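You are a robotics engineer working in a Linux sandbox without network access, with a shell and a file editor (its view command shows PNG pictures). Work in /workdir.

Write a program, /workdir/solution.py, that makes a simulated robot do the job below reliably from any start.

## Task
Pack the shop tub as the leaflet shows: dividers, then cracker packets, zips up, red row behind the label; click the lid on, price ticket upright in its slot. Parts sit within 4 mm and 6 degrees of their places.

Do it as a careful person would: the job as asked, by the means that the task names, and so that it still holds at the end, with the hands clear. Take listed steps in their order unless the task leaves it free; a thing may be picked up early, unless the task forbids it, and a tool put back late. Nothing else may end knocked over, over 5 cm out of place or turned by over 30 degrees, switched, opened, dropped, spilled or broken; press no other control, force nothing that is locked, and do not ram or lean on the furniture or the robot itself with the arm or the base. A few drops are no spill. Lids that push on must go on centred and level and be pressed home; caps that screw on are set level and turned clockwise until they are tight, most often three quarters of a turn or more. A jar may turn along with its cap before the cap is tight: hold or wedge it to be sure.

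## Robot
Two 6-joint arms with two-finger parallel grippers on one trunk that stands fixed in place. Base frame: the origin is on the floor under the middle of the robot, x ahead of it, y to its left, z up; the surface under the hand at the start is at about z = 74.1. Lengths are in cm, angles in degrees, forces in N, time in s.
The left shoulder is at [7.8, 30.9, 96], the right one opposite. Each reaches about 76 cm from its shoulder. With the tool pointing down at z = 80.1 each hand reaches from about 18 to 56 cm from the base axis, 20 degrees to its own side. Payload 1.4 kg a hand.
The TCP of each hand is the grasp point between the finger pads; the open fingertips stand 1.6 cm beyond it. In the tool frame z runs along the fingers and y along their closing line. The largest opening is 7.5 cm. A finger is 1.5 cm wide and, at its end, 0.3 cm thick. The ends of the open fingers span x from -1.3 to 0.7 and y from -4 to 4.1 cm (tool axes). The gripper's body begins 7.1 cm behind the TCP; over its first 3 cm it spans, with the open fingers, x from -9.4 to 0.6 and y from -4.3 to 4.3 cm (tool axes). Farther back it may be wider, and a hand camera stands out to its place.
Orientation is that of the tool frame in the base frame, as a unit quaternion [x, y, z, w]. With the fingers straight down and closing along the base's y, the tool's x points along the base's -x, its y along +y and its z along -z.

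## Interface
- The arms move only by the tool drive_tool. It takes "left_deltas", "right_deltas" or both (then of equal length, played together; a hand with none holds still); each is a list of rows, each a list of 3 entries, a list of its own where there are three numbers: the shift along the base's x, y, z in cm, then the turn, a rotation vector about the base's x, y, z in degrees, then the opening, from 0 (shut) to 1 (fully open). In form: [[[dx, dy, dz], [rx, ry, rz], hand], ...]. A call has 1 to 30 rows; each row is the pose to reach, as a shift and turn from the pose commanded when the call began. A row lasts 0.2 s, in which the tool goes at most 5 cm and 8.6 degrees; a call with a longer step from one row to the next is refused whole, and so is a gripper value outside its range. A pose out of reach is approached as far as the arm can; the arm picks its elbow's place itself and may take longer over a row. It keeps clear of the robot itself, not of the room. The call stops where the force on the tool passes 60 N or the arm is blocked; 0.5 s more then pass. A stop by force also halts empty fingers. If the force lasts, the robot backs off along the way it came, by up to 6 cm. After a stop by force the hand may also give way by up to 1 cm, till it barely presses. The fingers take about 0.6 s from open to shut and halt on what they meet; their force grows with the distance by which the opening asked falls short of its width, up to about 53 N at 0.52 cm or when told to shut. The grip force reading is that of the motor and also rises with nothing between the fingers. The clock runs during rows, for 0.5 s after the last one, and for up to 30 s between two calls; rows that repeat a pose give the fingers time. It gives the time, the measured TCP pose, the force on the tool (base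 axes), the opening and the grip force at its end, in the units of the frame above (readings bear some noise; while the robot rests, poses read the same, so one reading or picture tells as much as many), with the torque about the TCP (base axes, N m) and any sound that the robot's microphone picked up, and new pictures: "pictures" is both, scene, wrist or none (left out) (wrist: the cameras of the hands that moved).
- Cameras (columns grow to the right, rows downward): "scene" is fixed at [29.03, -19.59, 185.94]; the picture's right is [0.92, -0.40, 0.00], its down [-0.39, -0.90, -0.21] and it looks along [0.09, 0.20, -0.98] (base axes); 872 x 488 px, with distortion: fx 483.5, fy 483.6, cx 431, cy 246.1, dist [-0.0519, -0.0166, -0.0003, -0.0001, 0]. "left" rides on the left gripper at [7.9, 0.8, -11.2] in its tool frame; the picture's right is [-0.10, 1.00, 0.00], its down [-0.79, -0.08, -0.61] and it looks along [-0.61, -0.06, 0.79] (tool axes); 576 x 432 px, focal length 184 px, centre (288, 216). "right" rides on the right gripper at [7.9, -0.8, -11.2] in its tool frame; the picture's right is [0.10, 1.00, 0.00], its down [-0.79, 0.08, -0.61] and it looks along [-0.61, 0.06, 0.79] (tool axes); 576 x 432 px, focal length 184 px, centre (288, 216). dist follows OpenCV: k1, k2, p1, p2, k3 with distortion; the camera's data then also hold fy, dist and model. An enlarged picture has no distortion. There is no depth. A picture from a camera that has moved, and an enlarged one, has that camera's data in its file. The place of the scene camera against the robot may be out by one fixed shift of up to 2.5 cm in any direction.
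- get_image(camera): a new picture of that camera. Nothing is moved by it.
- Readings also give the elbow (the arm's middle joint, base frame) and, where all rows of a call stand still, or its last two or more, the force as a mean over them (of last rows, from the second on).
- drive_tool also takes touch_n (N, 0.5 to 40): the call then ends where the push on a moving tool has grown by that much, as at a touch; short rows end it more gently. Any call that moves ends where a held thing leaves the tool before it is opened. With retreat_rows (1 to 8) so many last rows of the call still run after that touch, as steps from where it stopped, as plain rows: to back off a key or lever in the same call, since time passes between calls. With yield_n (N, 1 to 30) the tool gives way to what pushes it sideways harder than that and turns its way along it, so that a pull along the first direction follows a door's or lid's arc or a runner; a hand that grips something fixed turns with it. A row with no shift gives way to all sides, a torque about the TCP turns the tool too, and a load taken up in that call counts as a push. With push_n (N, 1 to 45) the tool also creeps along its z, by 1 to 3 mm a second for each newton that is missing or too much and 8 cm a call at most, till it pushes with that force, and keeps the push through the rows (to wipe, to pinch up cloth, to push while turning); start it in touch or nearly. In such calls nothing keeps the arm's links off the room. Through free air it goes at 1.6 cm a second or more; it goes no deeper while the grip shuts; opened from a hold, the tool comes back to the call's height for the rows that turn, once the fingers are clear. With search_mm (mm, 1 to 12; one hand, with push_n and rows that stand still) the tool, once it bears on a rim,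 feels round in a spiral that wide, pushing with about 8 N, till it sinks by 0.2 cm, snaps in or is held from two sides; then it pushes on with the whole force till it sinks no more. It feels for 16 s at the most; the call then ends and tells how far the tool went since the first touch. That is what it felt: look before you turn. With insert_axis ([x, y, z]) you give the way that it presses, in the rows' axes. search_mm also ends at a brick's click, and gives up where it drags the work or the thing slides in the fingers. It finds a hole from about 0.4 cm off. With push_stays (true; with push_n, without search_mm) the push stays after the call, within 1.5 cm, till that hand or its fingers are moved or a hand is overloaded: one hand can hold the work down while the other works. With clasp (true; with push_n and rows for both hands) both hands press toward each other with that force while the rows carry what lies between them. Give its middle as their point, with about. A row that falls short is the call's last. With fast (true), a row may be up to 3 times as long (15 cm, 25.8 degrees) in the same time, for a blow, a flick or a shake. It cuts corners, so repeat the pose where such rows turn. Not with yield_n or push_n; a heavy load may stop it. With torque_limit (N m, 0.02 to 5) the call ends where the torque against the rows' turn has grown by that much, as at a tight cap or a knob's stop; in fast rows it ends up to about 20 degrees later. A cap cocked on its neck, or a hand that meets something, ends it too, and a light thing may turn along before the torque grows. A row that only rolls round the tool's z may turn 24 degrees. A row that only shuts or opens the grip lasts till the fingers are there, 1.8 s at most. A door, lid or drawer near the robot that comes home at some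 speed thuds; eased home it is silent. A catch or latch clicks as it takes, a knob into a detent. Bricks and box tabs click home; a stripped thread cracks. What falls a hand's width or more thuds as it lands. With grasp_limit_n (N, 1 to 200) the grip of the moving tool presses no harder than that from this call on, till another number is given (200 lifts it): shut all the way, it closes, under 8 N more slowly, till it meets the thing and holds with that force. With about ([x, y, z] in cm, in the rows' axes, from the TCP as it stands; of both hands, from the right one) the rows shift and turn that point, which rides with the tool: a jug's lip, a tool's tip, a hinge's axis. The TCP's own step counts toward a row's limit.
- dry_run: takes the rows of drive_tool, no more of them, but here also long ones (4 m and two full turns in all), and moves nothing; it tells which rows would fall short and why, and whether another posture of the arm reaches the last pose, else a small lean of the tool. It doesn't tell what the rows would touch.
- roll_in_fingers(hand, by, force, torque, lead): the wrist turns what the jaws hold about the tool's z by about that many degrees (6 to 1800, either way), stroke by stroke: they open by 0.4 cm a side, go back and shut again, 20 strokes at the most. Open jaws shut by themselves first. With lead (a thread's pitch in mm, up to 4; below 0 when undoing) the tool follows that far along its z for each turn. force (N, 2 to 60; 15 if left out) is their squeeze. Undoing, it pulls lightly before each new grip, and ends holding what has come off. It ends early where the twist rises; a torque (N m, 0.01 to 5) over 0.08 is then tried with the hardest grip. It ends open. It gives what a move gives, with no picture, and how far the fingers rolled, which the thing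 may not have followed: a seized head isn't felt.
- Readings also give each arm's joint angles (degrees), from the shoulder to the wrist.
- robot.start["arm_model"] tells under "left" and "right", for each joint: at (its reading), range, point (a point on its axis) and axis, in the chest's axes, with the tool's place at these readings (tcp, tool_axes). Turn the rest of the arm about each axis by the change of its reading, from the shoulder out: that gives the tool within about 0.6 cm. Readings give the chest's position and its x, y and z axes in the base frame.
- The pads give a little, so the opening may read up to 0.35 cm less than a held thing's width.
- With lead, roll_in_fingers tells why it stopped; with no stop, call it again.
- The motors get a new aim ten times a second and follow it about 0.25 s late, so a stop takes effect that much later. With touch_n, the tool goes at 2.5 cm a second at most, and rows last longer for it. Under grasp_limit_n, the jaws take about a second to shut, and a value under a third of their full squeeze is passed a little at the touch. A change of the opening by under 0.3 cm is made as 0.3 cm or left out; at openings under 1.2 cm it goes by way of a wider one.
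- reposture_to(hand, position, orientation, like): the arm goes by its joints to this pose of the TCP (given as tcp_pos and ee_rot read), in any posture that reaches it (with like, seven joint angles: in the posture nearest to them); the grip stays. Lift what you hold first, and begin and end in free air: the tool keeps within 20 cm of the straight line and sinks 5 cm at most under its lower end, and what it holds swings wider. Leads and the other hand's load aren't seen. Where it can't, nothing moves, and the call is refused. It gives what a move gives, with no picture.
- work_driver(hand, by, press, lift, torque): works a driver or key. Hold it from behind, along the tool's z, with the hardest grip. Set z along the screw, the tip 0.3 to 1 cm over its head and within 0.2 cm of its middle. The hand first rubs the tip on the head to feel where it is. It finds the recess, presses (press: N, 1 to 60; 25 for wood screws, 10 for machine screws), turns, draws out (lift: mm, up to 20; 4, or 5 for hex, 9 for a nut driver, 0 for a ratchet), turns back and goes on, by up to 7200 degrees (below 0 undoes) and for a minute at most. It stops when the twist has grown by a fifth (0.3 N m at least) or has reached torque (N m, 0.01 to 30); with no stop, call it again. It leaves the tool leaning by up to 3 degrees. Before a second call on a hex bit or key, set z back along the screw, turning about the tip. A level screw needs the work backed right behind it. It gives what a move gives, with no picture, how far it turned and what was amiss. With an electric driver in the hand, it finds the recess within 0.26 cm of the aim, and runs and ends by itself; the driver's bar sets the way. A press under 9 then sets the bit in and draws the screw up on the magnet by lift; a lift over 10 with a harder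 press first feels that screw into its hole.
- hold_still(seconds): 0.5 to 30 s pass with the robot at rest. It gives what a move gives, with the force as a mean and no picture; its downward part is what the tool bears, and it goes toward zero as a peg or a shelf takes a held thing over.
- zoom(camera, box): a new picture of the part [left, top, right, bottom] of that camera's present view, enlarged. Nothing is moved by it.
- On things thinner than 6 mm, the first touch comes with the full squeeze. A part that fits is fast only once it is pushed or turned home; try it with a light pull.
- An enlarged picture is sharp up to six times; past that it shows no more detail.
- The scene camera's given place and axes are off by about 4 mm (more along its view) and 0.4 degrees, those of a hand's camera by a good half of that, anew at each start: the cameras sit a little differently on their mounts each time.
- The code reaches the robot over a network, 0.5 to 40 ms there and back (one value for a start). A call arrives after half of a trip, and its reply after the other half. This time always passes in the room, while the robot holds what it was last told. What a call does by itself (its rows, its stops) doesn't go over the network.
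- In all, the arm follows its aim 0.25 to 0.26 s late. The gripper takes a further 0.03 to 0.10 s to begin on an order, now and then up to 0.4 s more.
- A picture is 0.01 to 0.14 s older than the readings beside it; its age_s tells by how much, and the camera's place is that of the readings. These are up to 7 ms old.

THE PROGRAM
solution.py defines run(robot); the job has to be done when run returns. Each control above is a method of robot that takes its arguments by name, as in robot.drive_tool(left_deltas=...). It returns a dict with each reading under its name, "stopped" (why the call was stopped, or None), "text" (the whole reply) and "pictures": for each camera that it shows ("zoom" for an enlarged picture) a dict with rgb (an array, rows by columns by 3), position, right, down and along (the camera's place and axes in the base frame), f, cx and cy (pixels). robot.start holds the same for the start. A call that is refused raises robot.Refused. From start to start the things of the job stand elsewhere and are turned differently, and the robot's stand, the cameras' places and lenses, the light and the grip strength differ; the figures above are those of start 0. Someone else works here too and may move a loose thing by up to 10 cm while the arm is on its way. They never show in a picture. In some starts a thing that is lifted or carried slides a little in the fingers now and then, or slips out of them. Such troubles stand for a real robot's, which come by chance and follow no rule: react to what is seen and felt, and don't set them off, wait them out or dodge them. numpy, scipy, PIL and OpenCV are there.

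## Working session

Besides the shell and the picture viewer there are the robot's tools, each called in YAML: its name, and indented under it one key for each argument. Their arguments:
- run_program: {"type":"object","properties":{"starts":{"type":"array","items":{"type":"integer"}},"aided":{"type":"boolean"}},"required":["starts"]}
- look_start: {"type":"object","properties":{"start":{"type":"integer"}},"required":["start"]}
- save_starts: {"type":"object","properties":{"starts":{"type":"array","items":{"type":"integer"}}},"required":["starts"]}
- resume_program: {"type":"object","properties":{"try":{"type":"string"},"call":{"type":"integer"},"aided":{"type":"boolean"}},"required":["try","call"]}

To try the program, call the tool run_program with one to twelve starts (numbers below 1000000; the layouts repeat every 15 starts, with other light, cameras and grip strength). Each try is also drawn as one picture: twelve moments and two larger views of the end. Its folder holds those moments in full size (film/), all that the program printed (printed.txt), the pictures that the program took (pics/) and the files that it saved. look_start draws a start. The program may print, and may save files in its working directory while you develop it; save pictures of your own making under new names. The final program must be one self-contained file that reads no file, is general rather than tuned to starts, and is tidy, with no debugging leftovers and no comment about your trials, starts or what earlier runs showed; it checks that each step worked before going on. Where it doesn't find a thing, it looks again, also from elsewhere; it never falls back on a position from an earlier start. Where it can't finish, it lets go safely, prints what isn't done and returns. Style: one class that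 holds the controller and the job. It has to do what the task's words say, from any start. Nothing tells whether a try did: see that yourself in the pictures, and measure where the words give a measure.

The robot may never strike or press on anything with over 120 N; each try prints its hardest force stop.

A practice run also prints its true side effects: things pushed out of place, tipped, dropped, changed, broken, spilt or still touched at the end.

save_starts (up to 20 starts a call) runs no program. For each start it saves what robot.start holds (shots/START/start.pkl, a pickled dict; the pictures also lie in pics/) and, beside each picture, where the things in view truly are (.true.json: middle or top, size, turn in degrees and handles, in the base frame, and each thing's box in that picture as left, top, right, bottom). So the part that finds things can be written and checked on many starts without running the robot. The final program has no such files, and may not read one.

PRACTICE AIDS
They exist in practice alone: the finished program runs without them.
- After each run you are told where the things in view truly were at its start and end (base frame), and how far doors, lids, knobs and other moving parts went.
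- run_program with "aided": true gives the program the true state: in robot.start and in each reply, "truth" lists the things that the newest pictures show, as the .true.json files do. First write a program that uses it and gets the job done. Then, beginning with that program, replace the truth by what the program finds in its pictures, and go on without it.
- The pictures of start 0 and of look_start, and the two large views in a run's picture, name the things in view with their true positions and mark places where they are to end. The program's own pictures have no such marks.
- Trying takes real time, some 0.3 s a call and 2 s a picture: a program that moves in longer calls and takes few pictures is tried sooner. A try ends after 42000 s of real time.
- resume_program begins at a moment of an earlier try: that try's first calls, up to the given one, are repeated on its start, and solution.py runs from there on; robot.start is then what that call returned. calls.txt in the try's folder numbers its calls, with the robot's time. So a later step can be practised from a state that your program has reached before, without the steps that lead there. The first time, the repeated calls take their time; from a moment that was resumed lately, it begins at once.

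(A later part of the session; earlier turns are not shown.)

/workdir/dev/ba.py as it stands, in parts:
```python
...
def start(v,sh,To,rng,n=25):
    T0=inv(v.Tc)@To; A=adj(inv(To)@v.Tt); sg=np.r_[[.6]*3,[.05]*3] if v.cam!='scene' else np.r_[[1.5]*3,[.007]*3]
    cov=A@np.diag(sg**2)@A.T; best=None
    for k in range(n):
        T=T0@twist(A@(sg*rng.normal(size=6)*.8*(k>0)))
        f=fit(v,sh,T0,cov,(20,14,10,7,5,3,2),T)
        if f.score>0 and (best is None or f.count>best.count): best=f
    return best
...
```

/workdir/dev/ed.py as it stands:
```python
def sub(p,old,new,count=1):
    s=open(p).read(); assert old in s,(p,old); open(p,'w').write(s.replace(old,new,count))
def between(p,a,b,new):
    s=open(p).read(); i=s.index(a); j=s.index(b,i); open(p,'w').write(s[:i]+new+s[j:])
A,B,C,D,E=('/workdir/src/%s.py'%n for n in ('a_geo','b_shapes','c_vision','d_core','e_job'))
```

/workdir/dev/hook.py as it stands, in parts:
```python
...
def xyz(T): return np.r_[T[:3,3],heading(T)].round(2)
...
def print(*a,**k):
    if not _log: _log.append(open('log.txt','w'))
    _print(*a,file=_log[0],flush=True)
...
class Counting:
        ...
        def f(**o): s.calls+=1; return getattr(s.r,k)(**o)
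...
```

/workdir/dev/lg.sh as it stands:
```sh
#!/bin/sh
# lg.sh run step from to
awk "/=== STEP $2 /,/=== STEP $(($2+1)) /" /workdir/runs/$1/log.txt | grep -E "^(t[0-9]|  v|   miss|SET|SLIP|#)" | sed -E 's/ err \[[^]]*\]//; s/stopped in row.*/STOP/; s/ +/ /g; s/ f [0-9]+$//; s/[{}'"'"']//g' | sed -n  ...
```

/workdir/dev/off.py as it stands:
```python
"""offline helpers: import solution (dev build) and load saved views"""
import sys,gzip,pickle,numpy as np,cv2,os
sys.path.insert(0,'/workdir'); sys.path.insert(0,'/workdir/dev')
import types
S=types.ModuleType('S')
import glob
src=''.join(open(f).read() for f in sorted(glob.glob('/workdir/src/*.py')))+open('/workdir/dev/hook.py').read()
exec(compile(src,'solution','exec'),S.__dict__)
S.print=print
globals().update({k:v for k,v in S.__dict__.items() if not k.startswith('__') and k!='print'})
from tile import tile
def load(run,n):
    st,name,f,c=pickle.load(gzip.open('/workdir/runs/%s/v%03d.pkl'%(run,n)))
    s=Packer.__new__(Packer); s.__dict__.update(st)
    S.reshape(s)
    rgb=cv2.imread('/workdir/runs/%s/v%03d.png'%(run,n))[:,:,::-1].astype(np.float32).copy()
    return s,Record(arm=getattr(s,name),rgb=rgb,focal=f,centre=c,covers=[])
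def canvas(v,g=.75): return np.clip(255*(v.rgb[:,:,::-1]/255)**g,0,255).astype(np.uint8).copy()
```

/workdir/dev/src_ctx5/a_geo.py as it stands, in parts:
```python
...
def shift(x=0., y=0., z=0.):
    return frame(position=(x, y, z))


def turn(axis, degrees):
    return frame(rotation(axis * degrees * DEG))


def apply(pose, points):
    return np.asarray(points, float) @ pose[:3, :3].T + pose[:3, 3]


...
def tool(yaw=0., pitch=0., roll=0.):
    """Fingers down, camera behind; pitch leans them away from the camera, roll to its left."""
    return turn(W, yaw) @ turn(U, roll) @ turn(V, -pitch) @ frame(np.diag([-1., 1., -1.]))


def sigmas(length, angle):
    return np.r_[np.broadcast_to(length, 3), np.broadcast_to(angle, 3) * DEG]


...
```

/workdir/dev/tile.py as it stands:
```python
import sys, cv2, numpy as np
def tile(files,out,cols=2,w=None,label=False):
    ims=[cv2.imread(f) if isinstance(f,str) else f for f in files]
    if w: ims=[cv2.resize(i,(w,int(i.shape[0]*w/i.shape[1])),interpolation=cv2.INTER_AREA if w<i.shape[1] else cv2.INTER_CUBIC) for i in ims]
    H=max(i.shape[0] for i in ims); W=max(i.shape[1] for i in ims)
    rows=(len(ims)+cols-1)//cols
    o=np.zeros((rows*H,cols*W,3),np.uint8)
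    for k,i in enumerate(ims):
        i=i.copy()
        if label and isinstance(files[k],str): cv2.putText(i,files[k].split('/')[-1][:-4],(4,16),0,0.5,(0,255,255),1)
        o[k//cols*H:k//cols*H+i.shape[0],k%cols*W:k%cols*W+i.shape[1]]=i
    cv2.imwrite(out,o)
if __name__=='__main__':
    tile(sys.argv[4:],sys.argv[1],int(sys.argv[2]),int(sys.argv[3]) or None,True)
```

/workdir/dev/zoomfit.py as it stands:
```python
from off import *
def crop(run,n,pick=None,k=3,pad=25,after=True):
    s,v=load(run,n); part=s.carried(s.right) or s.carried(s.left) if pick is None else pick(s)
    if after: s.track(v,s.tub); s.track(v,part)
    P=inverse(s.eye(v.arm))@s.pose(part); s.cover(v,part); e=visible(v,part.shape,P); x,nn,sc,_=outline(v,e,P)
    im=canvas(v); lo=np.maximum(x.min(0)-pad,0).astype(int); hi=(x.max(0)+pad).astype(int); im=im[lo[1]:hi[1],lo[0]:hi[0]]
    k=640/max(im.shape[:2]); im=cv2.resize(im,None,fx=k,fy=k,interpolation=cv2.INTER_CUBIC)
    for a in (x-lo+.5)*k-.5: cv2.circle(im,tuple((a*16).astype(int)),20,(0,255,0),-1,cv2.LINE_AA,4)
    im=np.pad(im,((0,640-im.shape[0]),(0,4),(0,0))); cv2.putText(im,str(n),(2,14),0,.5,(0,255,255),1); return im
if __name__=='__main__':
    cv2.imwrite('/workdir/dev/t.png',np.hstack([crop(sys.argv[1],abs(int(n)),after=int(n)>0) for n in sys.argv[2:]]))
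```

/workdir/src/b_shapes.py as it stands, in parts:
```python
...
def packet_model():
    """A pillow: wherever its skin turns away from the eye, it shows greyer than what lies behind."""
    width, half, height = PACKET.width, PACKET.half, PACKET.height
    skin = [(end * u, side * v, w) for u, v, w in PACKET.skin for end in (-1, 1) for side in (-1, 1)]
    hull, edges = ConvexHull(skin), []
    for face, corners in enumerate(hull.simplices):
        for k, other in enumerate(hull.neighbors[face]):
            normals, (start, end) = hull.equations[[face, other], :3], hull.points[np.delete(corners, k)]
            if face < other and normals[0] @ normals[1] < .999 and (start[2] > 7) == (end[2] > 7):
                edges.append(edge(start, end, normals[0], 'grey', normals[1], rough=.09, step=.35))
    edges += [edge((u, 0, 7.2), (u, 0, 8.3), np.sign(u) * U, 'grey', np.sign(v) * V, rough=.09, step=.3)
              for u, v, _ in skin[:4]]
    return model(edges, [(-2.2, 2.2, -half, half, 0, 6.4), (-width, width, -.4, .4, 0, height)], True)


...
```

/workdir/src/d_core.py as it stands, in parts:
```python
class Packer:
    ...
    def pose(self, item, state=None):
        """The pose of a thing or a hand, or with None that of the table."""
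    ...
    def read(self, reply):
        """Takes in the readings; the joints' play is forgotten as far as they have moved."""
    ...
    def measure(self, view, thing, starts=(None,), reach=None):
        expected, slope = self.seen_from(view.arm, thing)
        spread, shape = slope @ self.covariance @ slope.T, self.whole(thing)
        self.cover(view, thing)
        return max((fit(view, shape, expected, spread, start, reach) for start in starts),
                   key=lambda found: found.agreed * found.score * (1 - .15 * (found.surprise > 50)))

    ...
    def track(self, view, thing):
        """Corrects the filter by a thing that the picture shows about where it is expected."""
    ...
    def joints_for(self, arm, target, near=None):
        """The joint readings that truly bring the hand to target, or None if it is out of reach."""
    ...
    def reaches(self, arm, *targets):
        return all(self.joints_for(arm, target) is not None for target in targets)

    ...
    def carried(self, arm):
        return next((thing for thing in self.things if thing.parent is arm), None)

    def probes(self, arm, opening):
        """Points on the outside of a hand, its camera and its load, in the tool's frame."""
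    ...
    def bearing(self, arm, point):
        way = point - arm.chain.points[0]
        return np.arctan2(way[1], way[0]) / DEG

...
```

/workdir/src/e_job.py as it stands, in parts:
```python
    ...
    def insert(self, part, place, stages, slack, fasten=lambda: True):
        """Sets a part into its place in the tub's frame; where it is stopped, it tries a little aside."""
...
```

View /workdir/dev/t.png

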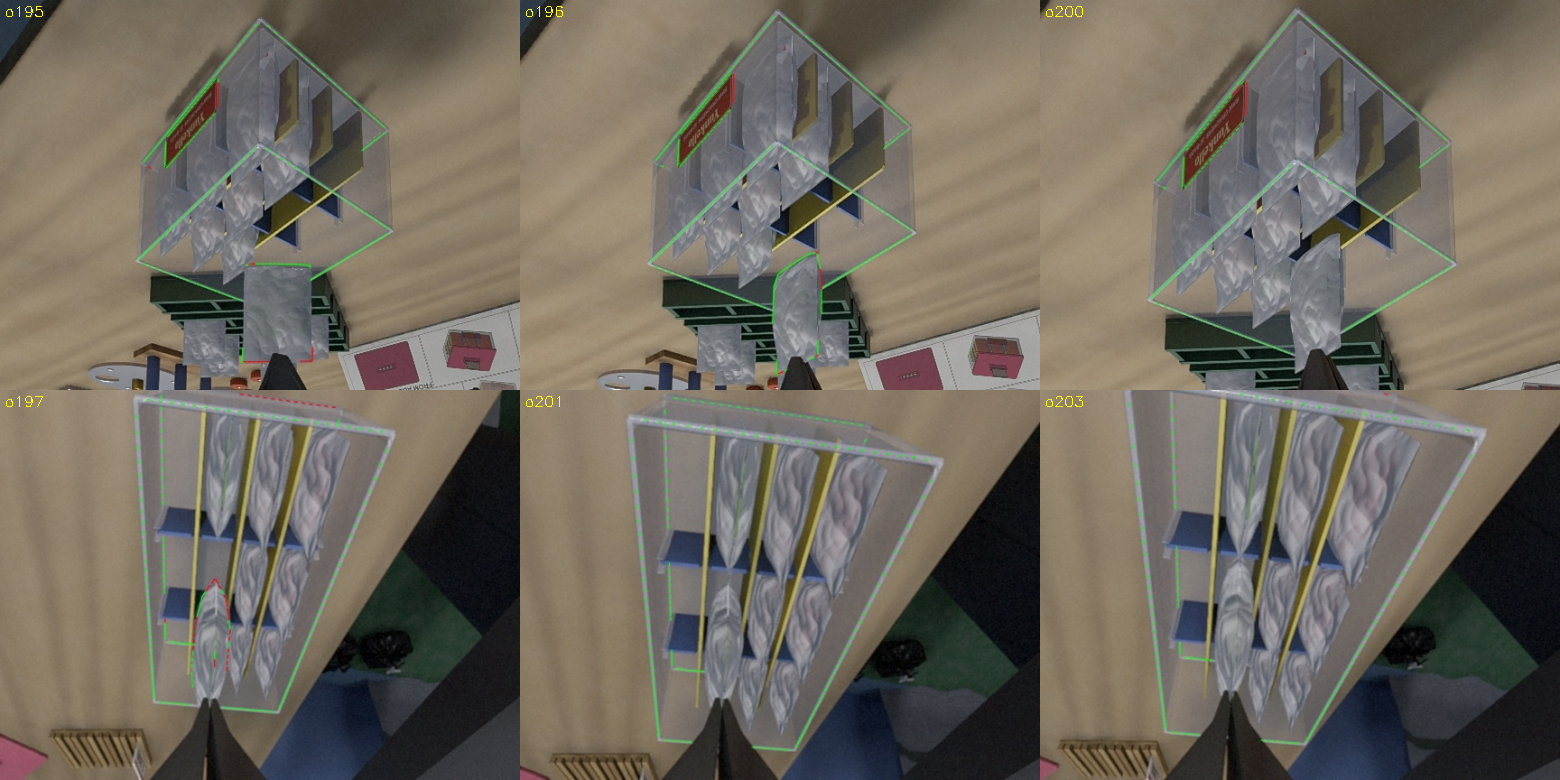

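```bash
cd /workdir && python3 - <<'E'
import sys; sys.path.insert(0,'dev')
from ed import *
sub(B,'''            if face < other and normals[0] @ normals[1] < .999 and (start[2] > 7) == (end[2] > 7):
''','''            over_hollow = abs(start[1] - end[1]) > .1 and max(start[2], end[2]) > 7
            if face < other and normals[0] @ normals[1] < .999 and not over_hollow:
''')
E
cat > dev/t1.py <<'E'
from off import *
import re
for d in sorted(glob.glob('/workdir/runs/041_*')):
    run=d.split('/')[-1]; R=[]
    for blk in open(d+'/log.txt').read().split('=== STEP ')[1:]:
        i=int(blk.split()[0]); ns=[int(n) for n in re.findall(r'  v(\d+) l \w+ \w+ packet',blk)]
        if not 7<=i<=18 or len(ns)<2 or 'SLIP' in blk or 'SETBACK step 9' in blk: continue
        s,v=load(run,ns[0]); part=s.carried(s.right); m0,c0=s.mean[part.slots].copy(),s.covariance[np.ix_(part.slots,part.slots)].copy()
        s.track(v,s.tub); s.track(v,part); f=s.measure(v,part); a=s.mean[part.slots]/sigmas(1,1)
        R.append([f.score,f.agreed,a[0],a[2],a[4]])
        if run[-2:]=='31' and i==14: print('   31/14',a)
    if R: R=np.array(R); print(run[-2:],'mean',R.mean(0),'sd',R.std(0),'min sc %.2f'%R[:,0].min())
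E
cd dev; python3 t1.py; python3 zoomfit.py 041_start31 195 196 204; python3 - <<'E'
import pickle,numpy as np
st=pickle.load(open('/workdir/shots/0/start.pkl','rb')); print(st['arm_model']['left']['range'],st['arm_model']['right']['range'][0],np.round(st['arm_model']['left']['point'],1).tolist())
E
```

```text
12 mean [ 0.81 66.48 -0.1   0.04 -0.01] sd [0.06 4.41 0.02 0.1  0.23] min sc 0.75
24 mean [ 0.65 53.66 -0.01  0.03 -0.1 ] sd [0. 0. 0. 0. 0.] min sc 0.65
26 mean [ 0.6  49.17 -0.06 -0.04 -0.02] sd [ 0.17 14.    0.12  0.04  0.53] min sc 0.29
29 mean [ 0.84 69.   -0.08 -0.04  0.07] sd [0.08 6.46 0.07 0.07 0.1 ] min sc 0.69
30 mean [ 0.64 52.97  0.09 -0.04 -0.18] sd [ 0.12 10.67  0.17  0.13  0.87] min sc 0.41
   31/14 [-0.06 -0.03 -0.13 -0.15 -0.44  0.01]
31 mean [ 0.55 45.14 -0.04 -0.05 -0.2 ] sd [0.08 6.53 0.08 0.07 0.38] min sc 0.38
32 mean [ 0.75 62.16  0.02  0.02  0.09] sd [0.12 9.73 0.04 0.07 0.15] min sc 0.57
33 mean [ 0.63 51.97 -0.13 -0.    0.12] sd [ 0.15 12.63  0.09  0.06  0.19] min sc 0.27
34 mean [ 0.71 58.67  0.08 -0.02 -0.08] sd [0.1  8.1  0.09 0.05 0.3 ] min sc 0.50
35 mean [ 0.78 64.59 -0.03 -0.04  0.08] sd [ 0.12 10.2   0.07  0.08  0.2 ] min sc 0.48
[[-148.0, 173.0], [-88.0, 118.0], [0.0, 0.0], [2.0, 175.0], [-88.0, 88.0], [2.0, 178.0], [-118.0, 118.0]] [-148.0, 173.0] [[6.0, 30.0, -4.1], [7.8, 30.8, 0.0], [7.8, 30.8, 0.0], [9.9, 31.8, 26.3], [32.7, 42.6, 26.2], [36.3, 44.3, 18.8], [32.7, 42.6, 15.3]]
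```

View /workdir/dev/t.png

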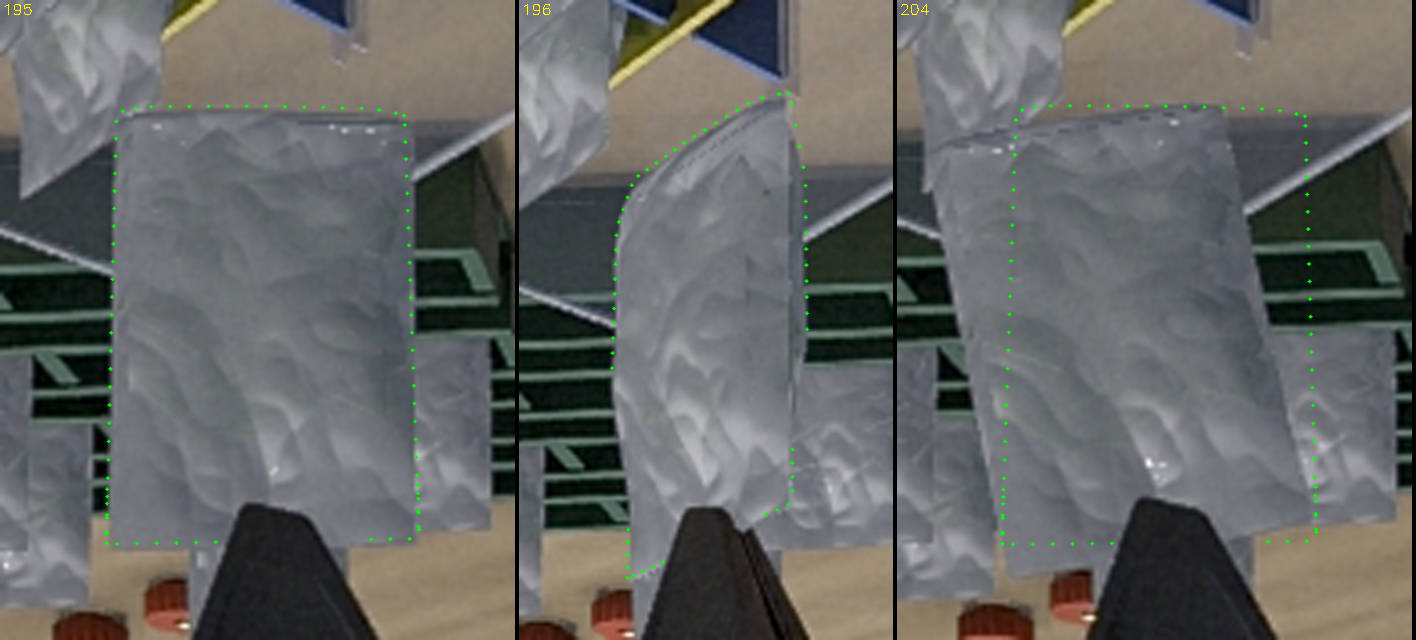

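```bash
cd /workdir && ls runs/041_start34/film | head -20; python3 - <<'E'
import cv2,glob
fs=sorted(glob.glob('/workdir/runs/041_start34/film/*'))
print([cv2.imread(f).shape for f in fs[-3:]])
E
python3 dev/tile.py dev/t.png 2 700 $(ls runs/041_start34/film/* | sed -n '9p;13p'); dev/lg.sh 041_start33 20 1 9; grep -E "^(lid|level)" runs/041_start33/log.txt; dev/lg.sh 041_start30 18 1 9
```

```text
00_0s.png
01_41s.png
02_66s.png
03_118s.png
04_155s.png
05_217s.png
06_269s.png
07_374s.png
08_465s.png
09_643s.png
10_754s.png
11_811s.png
[(400, 640, 3), (400, 640, 3), (400, 640, 3)]
t697.7 r [ 28.06 -25.05 105.93] w 1.15 F [ 0.1 -0.1 -0.2] 
t701.9 l [ 54.78 32.58 104.11] w 7.49 F [-2.1 0.9 -0.7] 
 v236 l cand 0.5s [ 79.72 34.57 72.92 -74.95] lid ok sc 1.00 n 116 sur 2.9 d [0. 0. 0. 0. 0. 0.]
 v237 l cand 0.6s [ 79.82 34.59 72.85 -74.91] lid ok sc 0.87 n 101 sur 3.8 d [0. 0. 0. 0. 0. 0.]
SETBACK step 20 OutOfReach(the lid is out of reach)
t708.6 l [ 55.34 33.01 104.27] w 7.49 F [-1.9 -0.9 -1.5] 
 v238 l cand 0.4s [ 80.09 34.46 73.3 -74.87] lid ok sc 1.00 n 116 sur 0.6 d [0. 0. 0. 0. 0. 0.]
 v239 l cand 0.4s [ 80.09 34.47 73.27 -74.94] lid ok sc 0.87 n 101 sur 0.9 d [0. 0. 0. 0. 0. 0.]
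SETBACK step 20 OutOfReach(the lid is out of reach)
level [-0.53] [0.63] scale 0.0267 0.0016
lid [ 80.3   34.38  73.47 -74.86]
t725.5 r [ 58.33 -24.05 89.57] w 2.37 F [-1.4 0. -0.1] 
 v212 r JOLT tray ok sc 0.83 n 438 sur 5.5 d [-0.04 0.98 0.04 0.1 -0.15 0.64]
SETBACK step 18 Setback("a place is out of the right arms reach")
t729.0 r [ 58.96 -23.75 89.37] w 2.37 F [ 1.1 0.1 -0.2] 
 v213 r track tray ok sc 0.85 n 436 sur 8.1 d [-0.1 -0.57 -0.01 -0.52 0.19 -0.3 ]
t730.6 r [ 58.76 -23.78 87.12] w 2.37 F [-2.2 -1. -0.3] 
t732.1 r [ 58.85 -23.79 84.36] w 2.37 F [ 3.2 -0.1 0.6] touch_n: 12 
t734.0 r [ 58.92 -23.75 84.44] w 0.11 F [ 1.6 -0.5 3.1] grasp_limit_n: 12 
t735.6 r [ 58.8 -23.73 91.38] w 0.11 F [2. 0.1 0.3] 
```

View /workdir/dev/t.png

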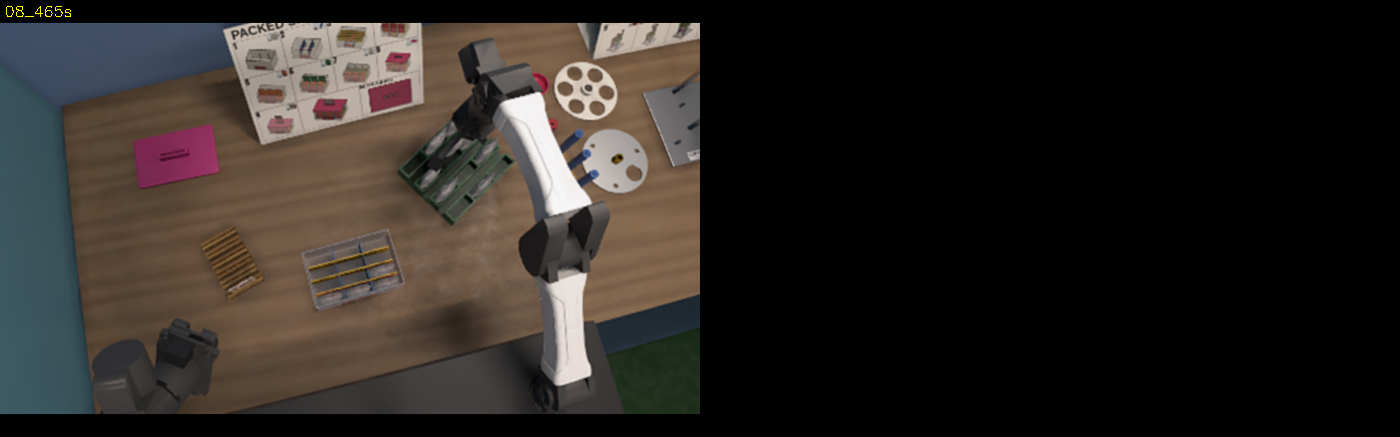

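```bash
cd /workdir/dev && cat > t1.py <<'E'
from off import *
for run,n in (('041_start33',237),('041_start33',241),('036_start18',194),('038_start25',266)):
    s,v=load(run,n); arm,lid=s.left,s.lid; s.track(v,lid); P=s.pose(lid); out=turn(W,s.bearing(arm,P[:3,3]))[:3,0]
    print(run,xyz(P),'off',s.mean[arm.offset],s.mean[arm.base])
    for lim in (30,22):
      arm.limits[2,0]=lim
      for u in (0,2.3 if P[:3,0]@out<0 else -2.3):
        R=[]
        for tilt in (54,58,62,66):
            best=-9
            for pitch in (15,25,5,35):
                for flip,o in ((0,1),(180,-1)):
                    g=shift(u,.35,3.4)@tool(flip,pitch,o*tilt)@shift(0,-o*.775,-1.6)
                    for d in np.arange(max(best,-2),4,.2):
                        if s.reaches(arm,shift(*d*out)@P@g): best=max(best,d)
                        else: break
            R.append(best)
        print('  lim',lim,'u',u,np.array(R))
for p in (shift(13,9,101)@tool(-45,15),shift(14,12,102)@tool(-45,20),shift(12,6,101)@tool(-50,10)):
    print(s.joints_for(arm,p),(p@arm.mount)[:3,3],apply(p,s.probes(arm,1.2)).max(0))
E
python3 t1.py
```

```text
041_start33 [ 80.08  34.12  73.45 -75.05] off [-0.14  0.26 -0.05 -0.69 -1.23 -3.14] [ 0.07 -0.11 -0.1 ]
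  lim 30 u 0 [-0.8 -0.   0.6  1. ]
  lim 30 u -2.3 [-0.4  0.4  1.   1.4]
  lim 22 u 0 [-0.4  0.4  1.   1.4]
  lim 22 u -2.3 [-0.   0.8  1.4  1.8]
041_start33 [ 80.26  34.38  73.47 -74.88] off [-0.18  0.26 -0.07 -0.71 -1.2  -3.13] [ 0.06 -0.11 -0.11]
  lim 30 u 0 [-1.  -0.2  0.4  0.8]
  lim 30 u -2.3 [-0.6  0.2  0.8  1.2]
  lim 22 u 0 [-0.6  0.2  0.8  1.2]
  lim 22 u -2.3 [-0.2  0.6  1.2  1.6]
036_start18 [ 79.75  34.13  73.61 -74.93] off [-0.17  0.34 -0.03 -0.81 -1.1  -3.17] [-0.   -0.02  0.07]
  lim 30 u 0 [-0.6  0.2  0.8  1.2]
  lim 30 u -2.3 [-0.2  0.6  1.2  1.6]
  lim 22 u 0 [-0.2  0.6  1.2  1.6]
  lim 22 u -2.3 [0.2 1.  1.6 2. ]
038_start25 [  79.46   38.67   74.69 -115.44] off [ 0.64  0.53 -0.46 -3.93  4.05 -1.19] [-1.37  0.33 -0.01]
  lim 30 u 0 [0.8 1.4 1.8 2. ]
  lim 30 u 2.3 [2.  2.6 3.  3.4]
  lim 22 u 0 [1.2 1.8 2.2 2.4]
  lim 22 u 2.3 [2.4 3.  3.4 3.8]
[ 66.12 -12.24 109.66  72.51  91.3   22.32] [  6.2   17.02 109.77] [ 21.67  20.51 115.02]
[ 61.82 -21.26 114.37  71.66  91.69  17.71] [  6.68  20.53 109.82] [ 22.09  24.15 116.49]
[ 69.51  -2.81 101.32  76.    89.23  21.11] [  6.44  13.96 110.65] [ 21.    17.33 114.45]
```

```bash
cd /workdir && dev/lg.sh 041_start24 7 | grep -n " v" | sed -n '2,11p;24,27p' | cut -c1-110; python3 dev/tile.py dev/t.png 3 520 runs/041_start24/o091.jpg runs/041_start24/o083.jpg runs/041_start24/o104.jpg runs/041_start22/o035.jpg runs/041_start34/o223.jpg runs/041_start34/o225.jpg
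```

```text
11: v083 r cand 0.7s [ 37.25 -33.41 73.68 -67.85] red packet ok sc 0.90 n 9 sur 0.0 d [0. 0. 0. 0. 0. 0.]
12: v084 r cand 0.2s [ 37.84 -33.23 73.68 -70.38] red packet ok sc 1.00 n 7 sur 0.0 d [0. 0. 0. 0. 0. 0.]
14: v085 r cand 1.0s [ 35.81 -33.85 73.68 -59.65] red packet ok sc 0.90 n 9 sur 0.0 d [0. 0. 0. 0. 0. 0.]
15: v086 r cand 1.3s [ 38.1 -33.08 73.68 -65.07] red packet ok sc 0.81 n 9 sur 0.0 d [0. 0. 0. 0. 0. 0.]
17: v087 r cand 0.2s [ 41.89 -45.24 73.68 -111.79] red packet ok sc 0.88 n 7 sur 0.0 d [0. 0. 0. 0. 0. 0.]
18: v088 r cand 0.4s [ 41.98 -45.25 73.68 -112.77] red packet ok sc 0.75 n 6 sur 0.0 d [0. 0. 0. 0. 0. 0.]
20: v089 r cand 0.3s [ 40.97 -57.1 73.69 -120.49] red packet ok sc 0.64 n 7 sur 0.0 d [0. 0. 0. 0. 0. 0.]
21: v090 r cand 0.5s [ 37.98 -54.94 73.67 -115.84] red packet ok sc 0.80 n 8 sur 0.0 d [0. 0. 0. 0. 0. 0.]
23: v091 r track tray ok sc 0.79 n 151 sur 0.8 d [ 0.02 -0.01 -0.05 -0.07 -0.11 0.25]
30: v092 l track tub ok sc 0.94 n 179 sur 4.3 d [-0.43 -0.11 -0.44 -0.35 0.42 0.25]
51: v100 r cand 0.5s [ 30.01 2.04 73.67 -39.16] red packet ok sc 0.82 n 9 sur 0.0 d [0. 0. 0. 0. 0. 0.]
53: v101 r cand 0.4s [ 29.7 -8.75 73.68 -79.67] red packet ok sc 0.88 n 10 sur 0.0 d [0. 0. 0. 0. 0. 0.]
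54: v102 r cand 0.2s [ 29.76 -8.7 73.68 -73.23] red packet ok sc 0.79 n 9 sur 0.0 d [0. 0. 0. 0. 0. 0.]
56: v103 r track tub ok sc 0.83 n 132 sur 1.6 d [-0.12 0.03 0.11 -0.07 0.35 -0.2 ]
```

View /workdir/dev/t.png

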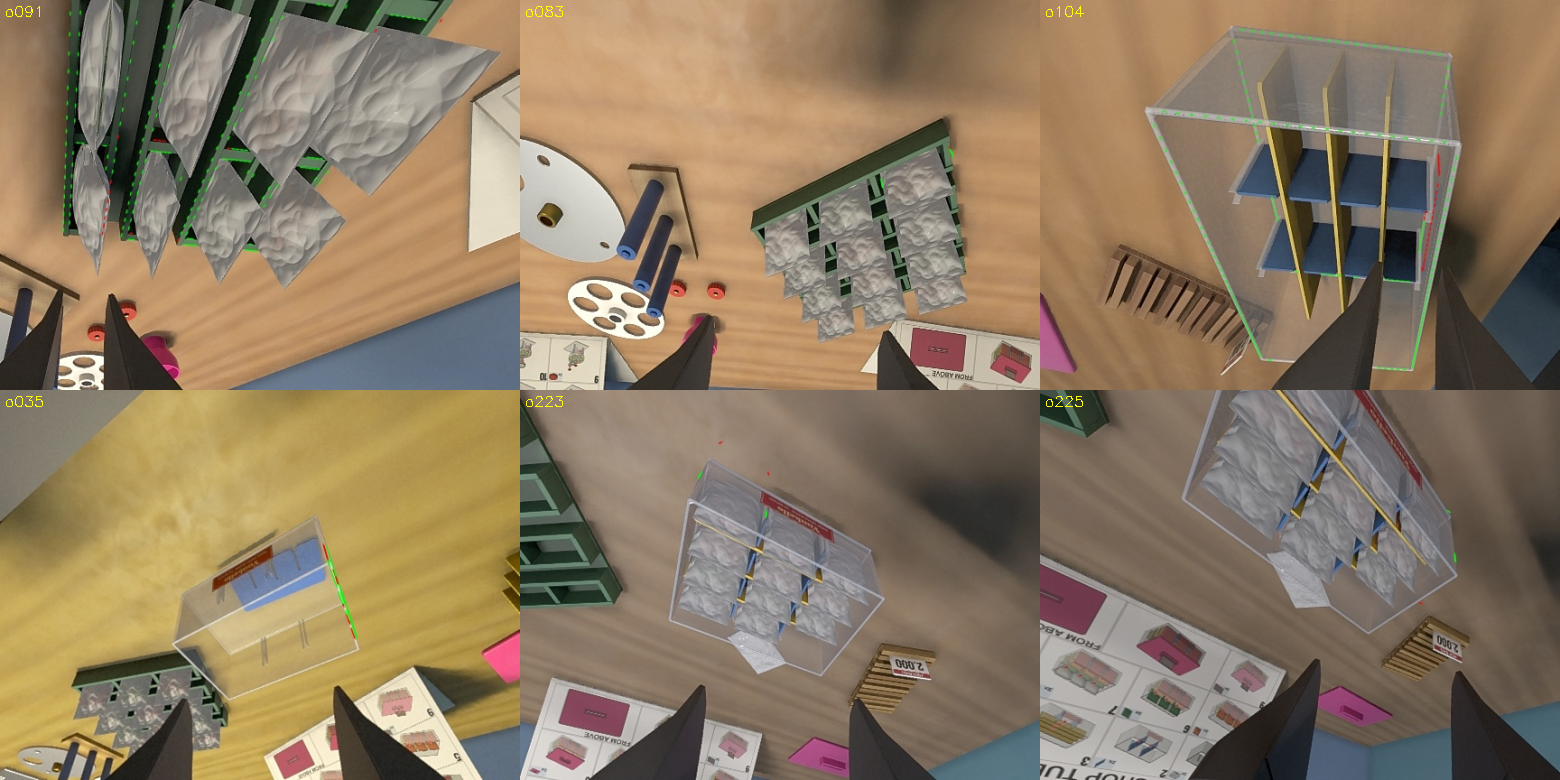

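```bash
cd /workdir && cat > dev/t1.py <<'E'
import json,glob,numpy as np,cv2
ims=[]
for k in range(15):
    im=np.full((330,310,3),255,np.uint8); P=lambda x,y:(int((25-y)*3.1),int((100-x)*3.1)+10)
    seen={}
    for f in glob.glob('/workdir/shots/%d/pics/*.true.json'%k)+glob.glob('/workdir/shots/%d/*.true.json'%k):
        d=json.load(open(f)); d=d if isinstance(d,list) else d.get('things',d)
        for t in d: seen[t['name'],tuple(np.round(t.get('centre',t.get('top')),0))]=t
    for t in seen.values():
        if 'packet' in t['name'] or 'size' not in t: continue
        c=np.array(t.get('centre',t.get('top'))[:2]); a=np.radians(t.get('yaw',0)); R=np.array([[np.cos(a),-np.sin(a)],[np.sin(a),np.cos(a)]]); h=np.array(t['size'][:2])/2
        col=(0,150,0) if t['name']=='bag rack' else (200,200,200) if 'tub' in t['name'] else (0,0,255)
        cv2.polylines(im,[np.array([P(*(c+R@(h*s))) for s in ((1,1),(1,-1),(-1,-1),(-1,1))])],True,col,1)
    cv2.rectangle(im,P(43,8.4),P(31,-10.4),(255,0,0),1); cv2.circle(im,P(6,-30),int(52*3.1),(0,180,255),1); cv2.putText(im,str(k),(4,20),0,.6,(0,0,0),1); ims.append(im[:280])
cv2.imwrite('/workdir/dev/t.png',np.vstack([np.hstack(ims[i:i+5]) for i in (0,5,10)]))
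E
python3 dev/t1.py
```

```text
(no output)
```

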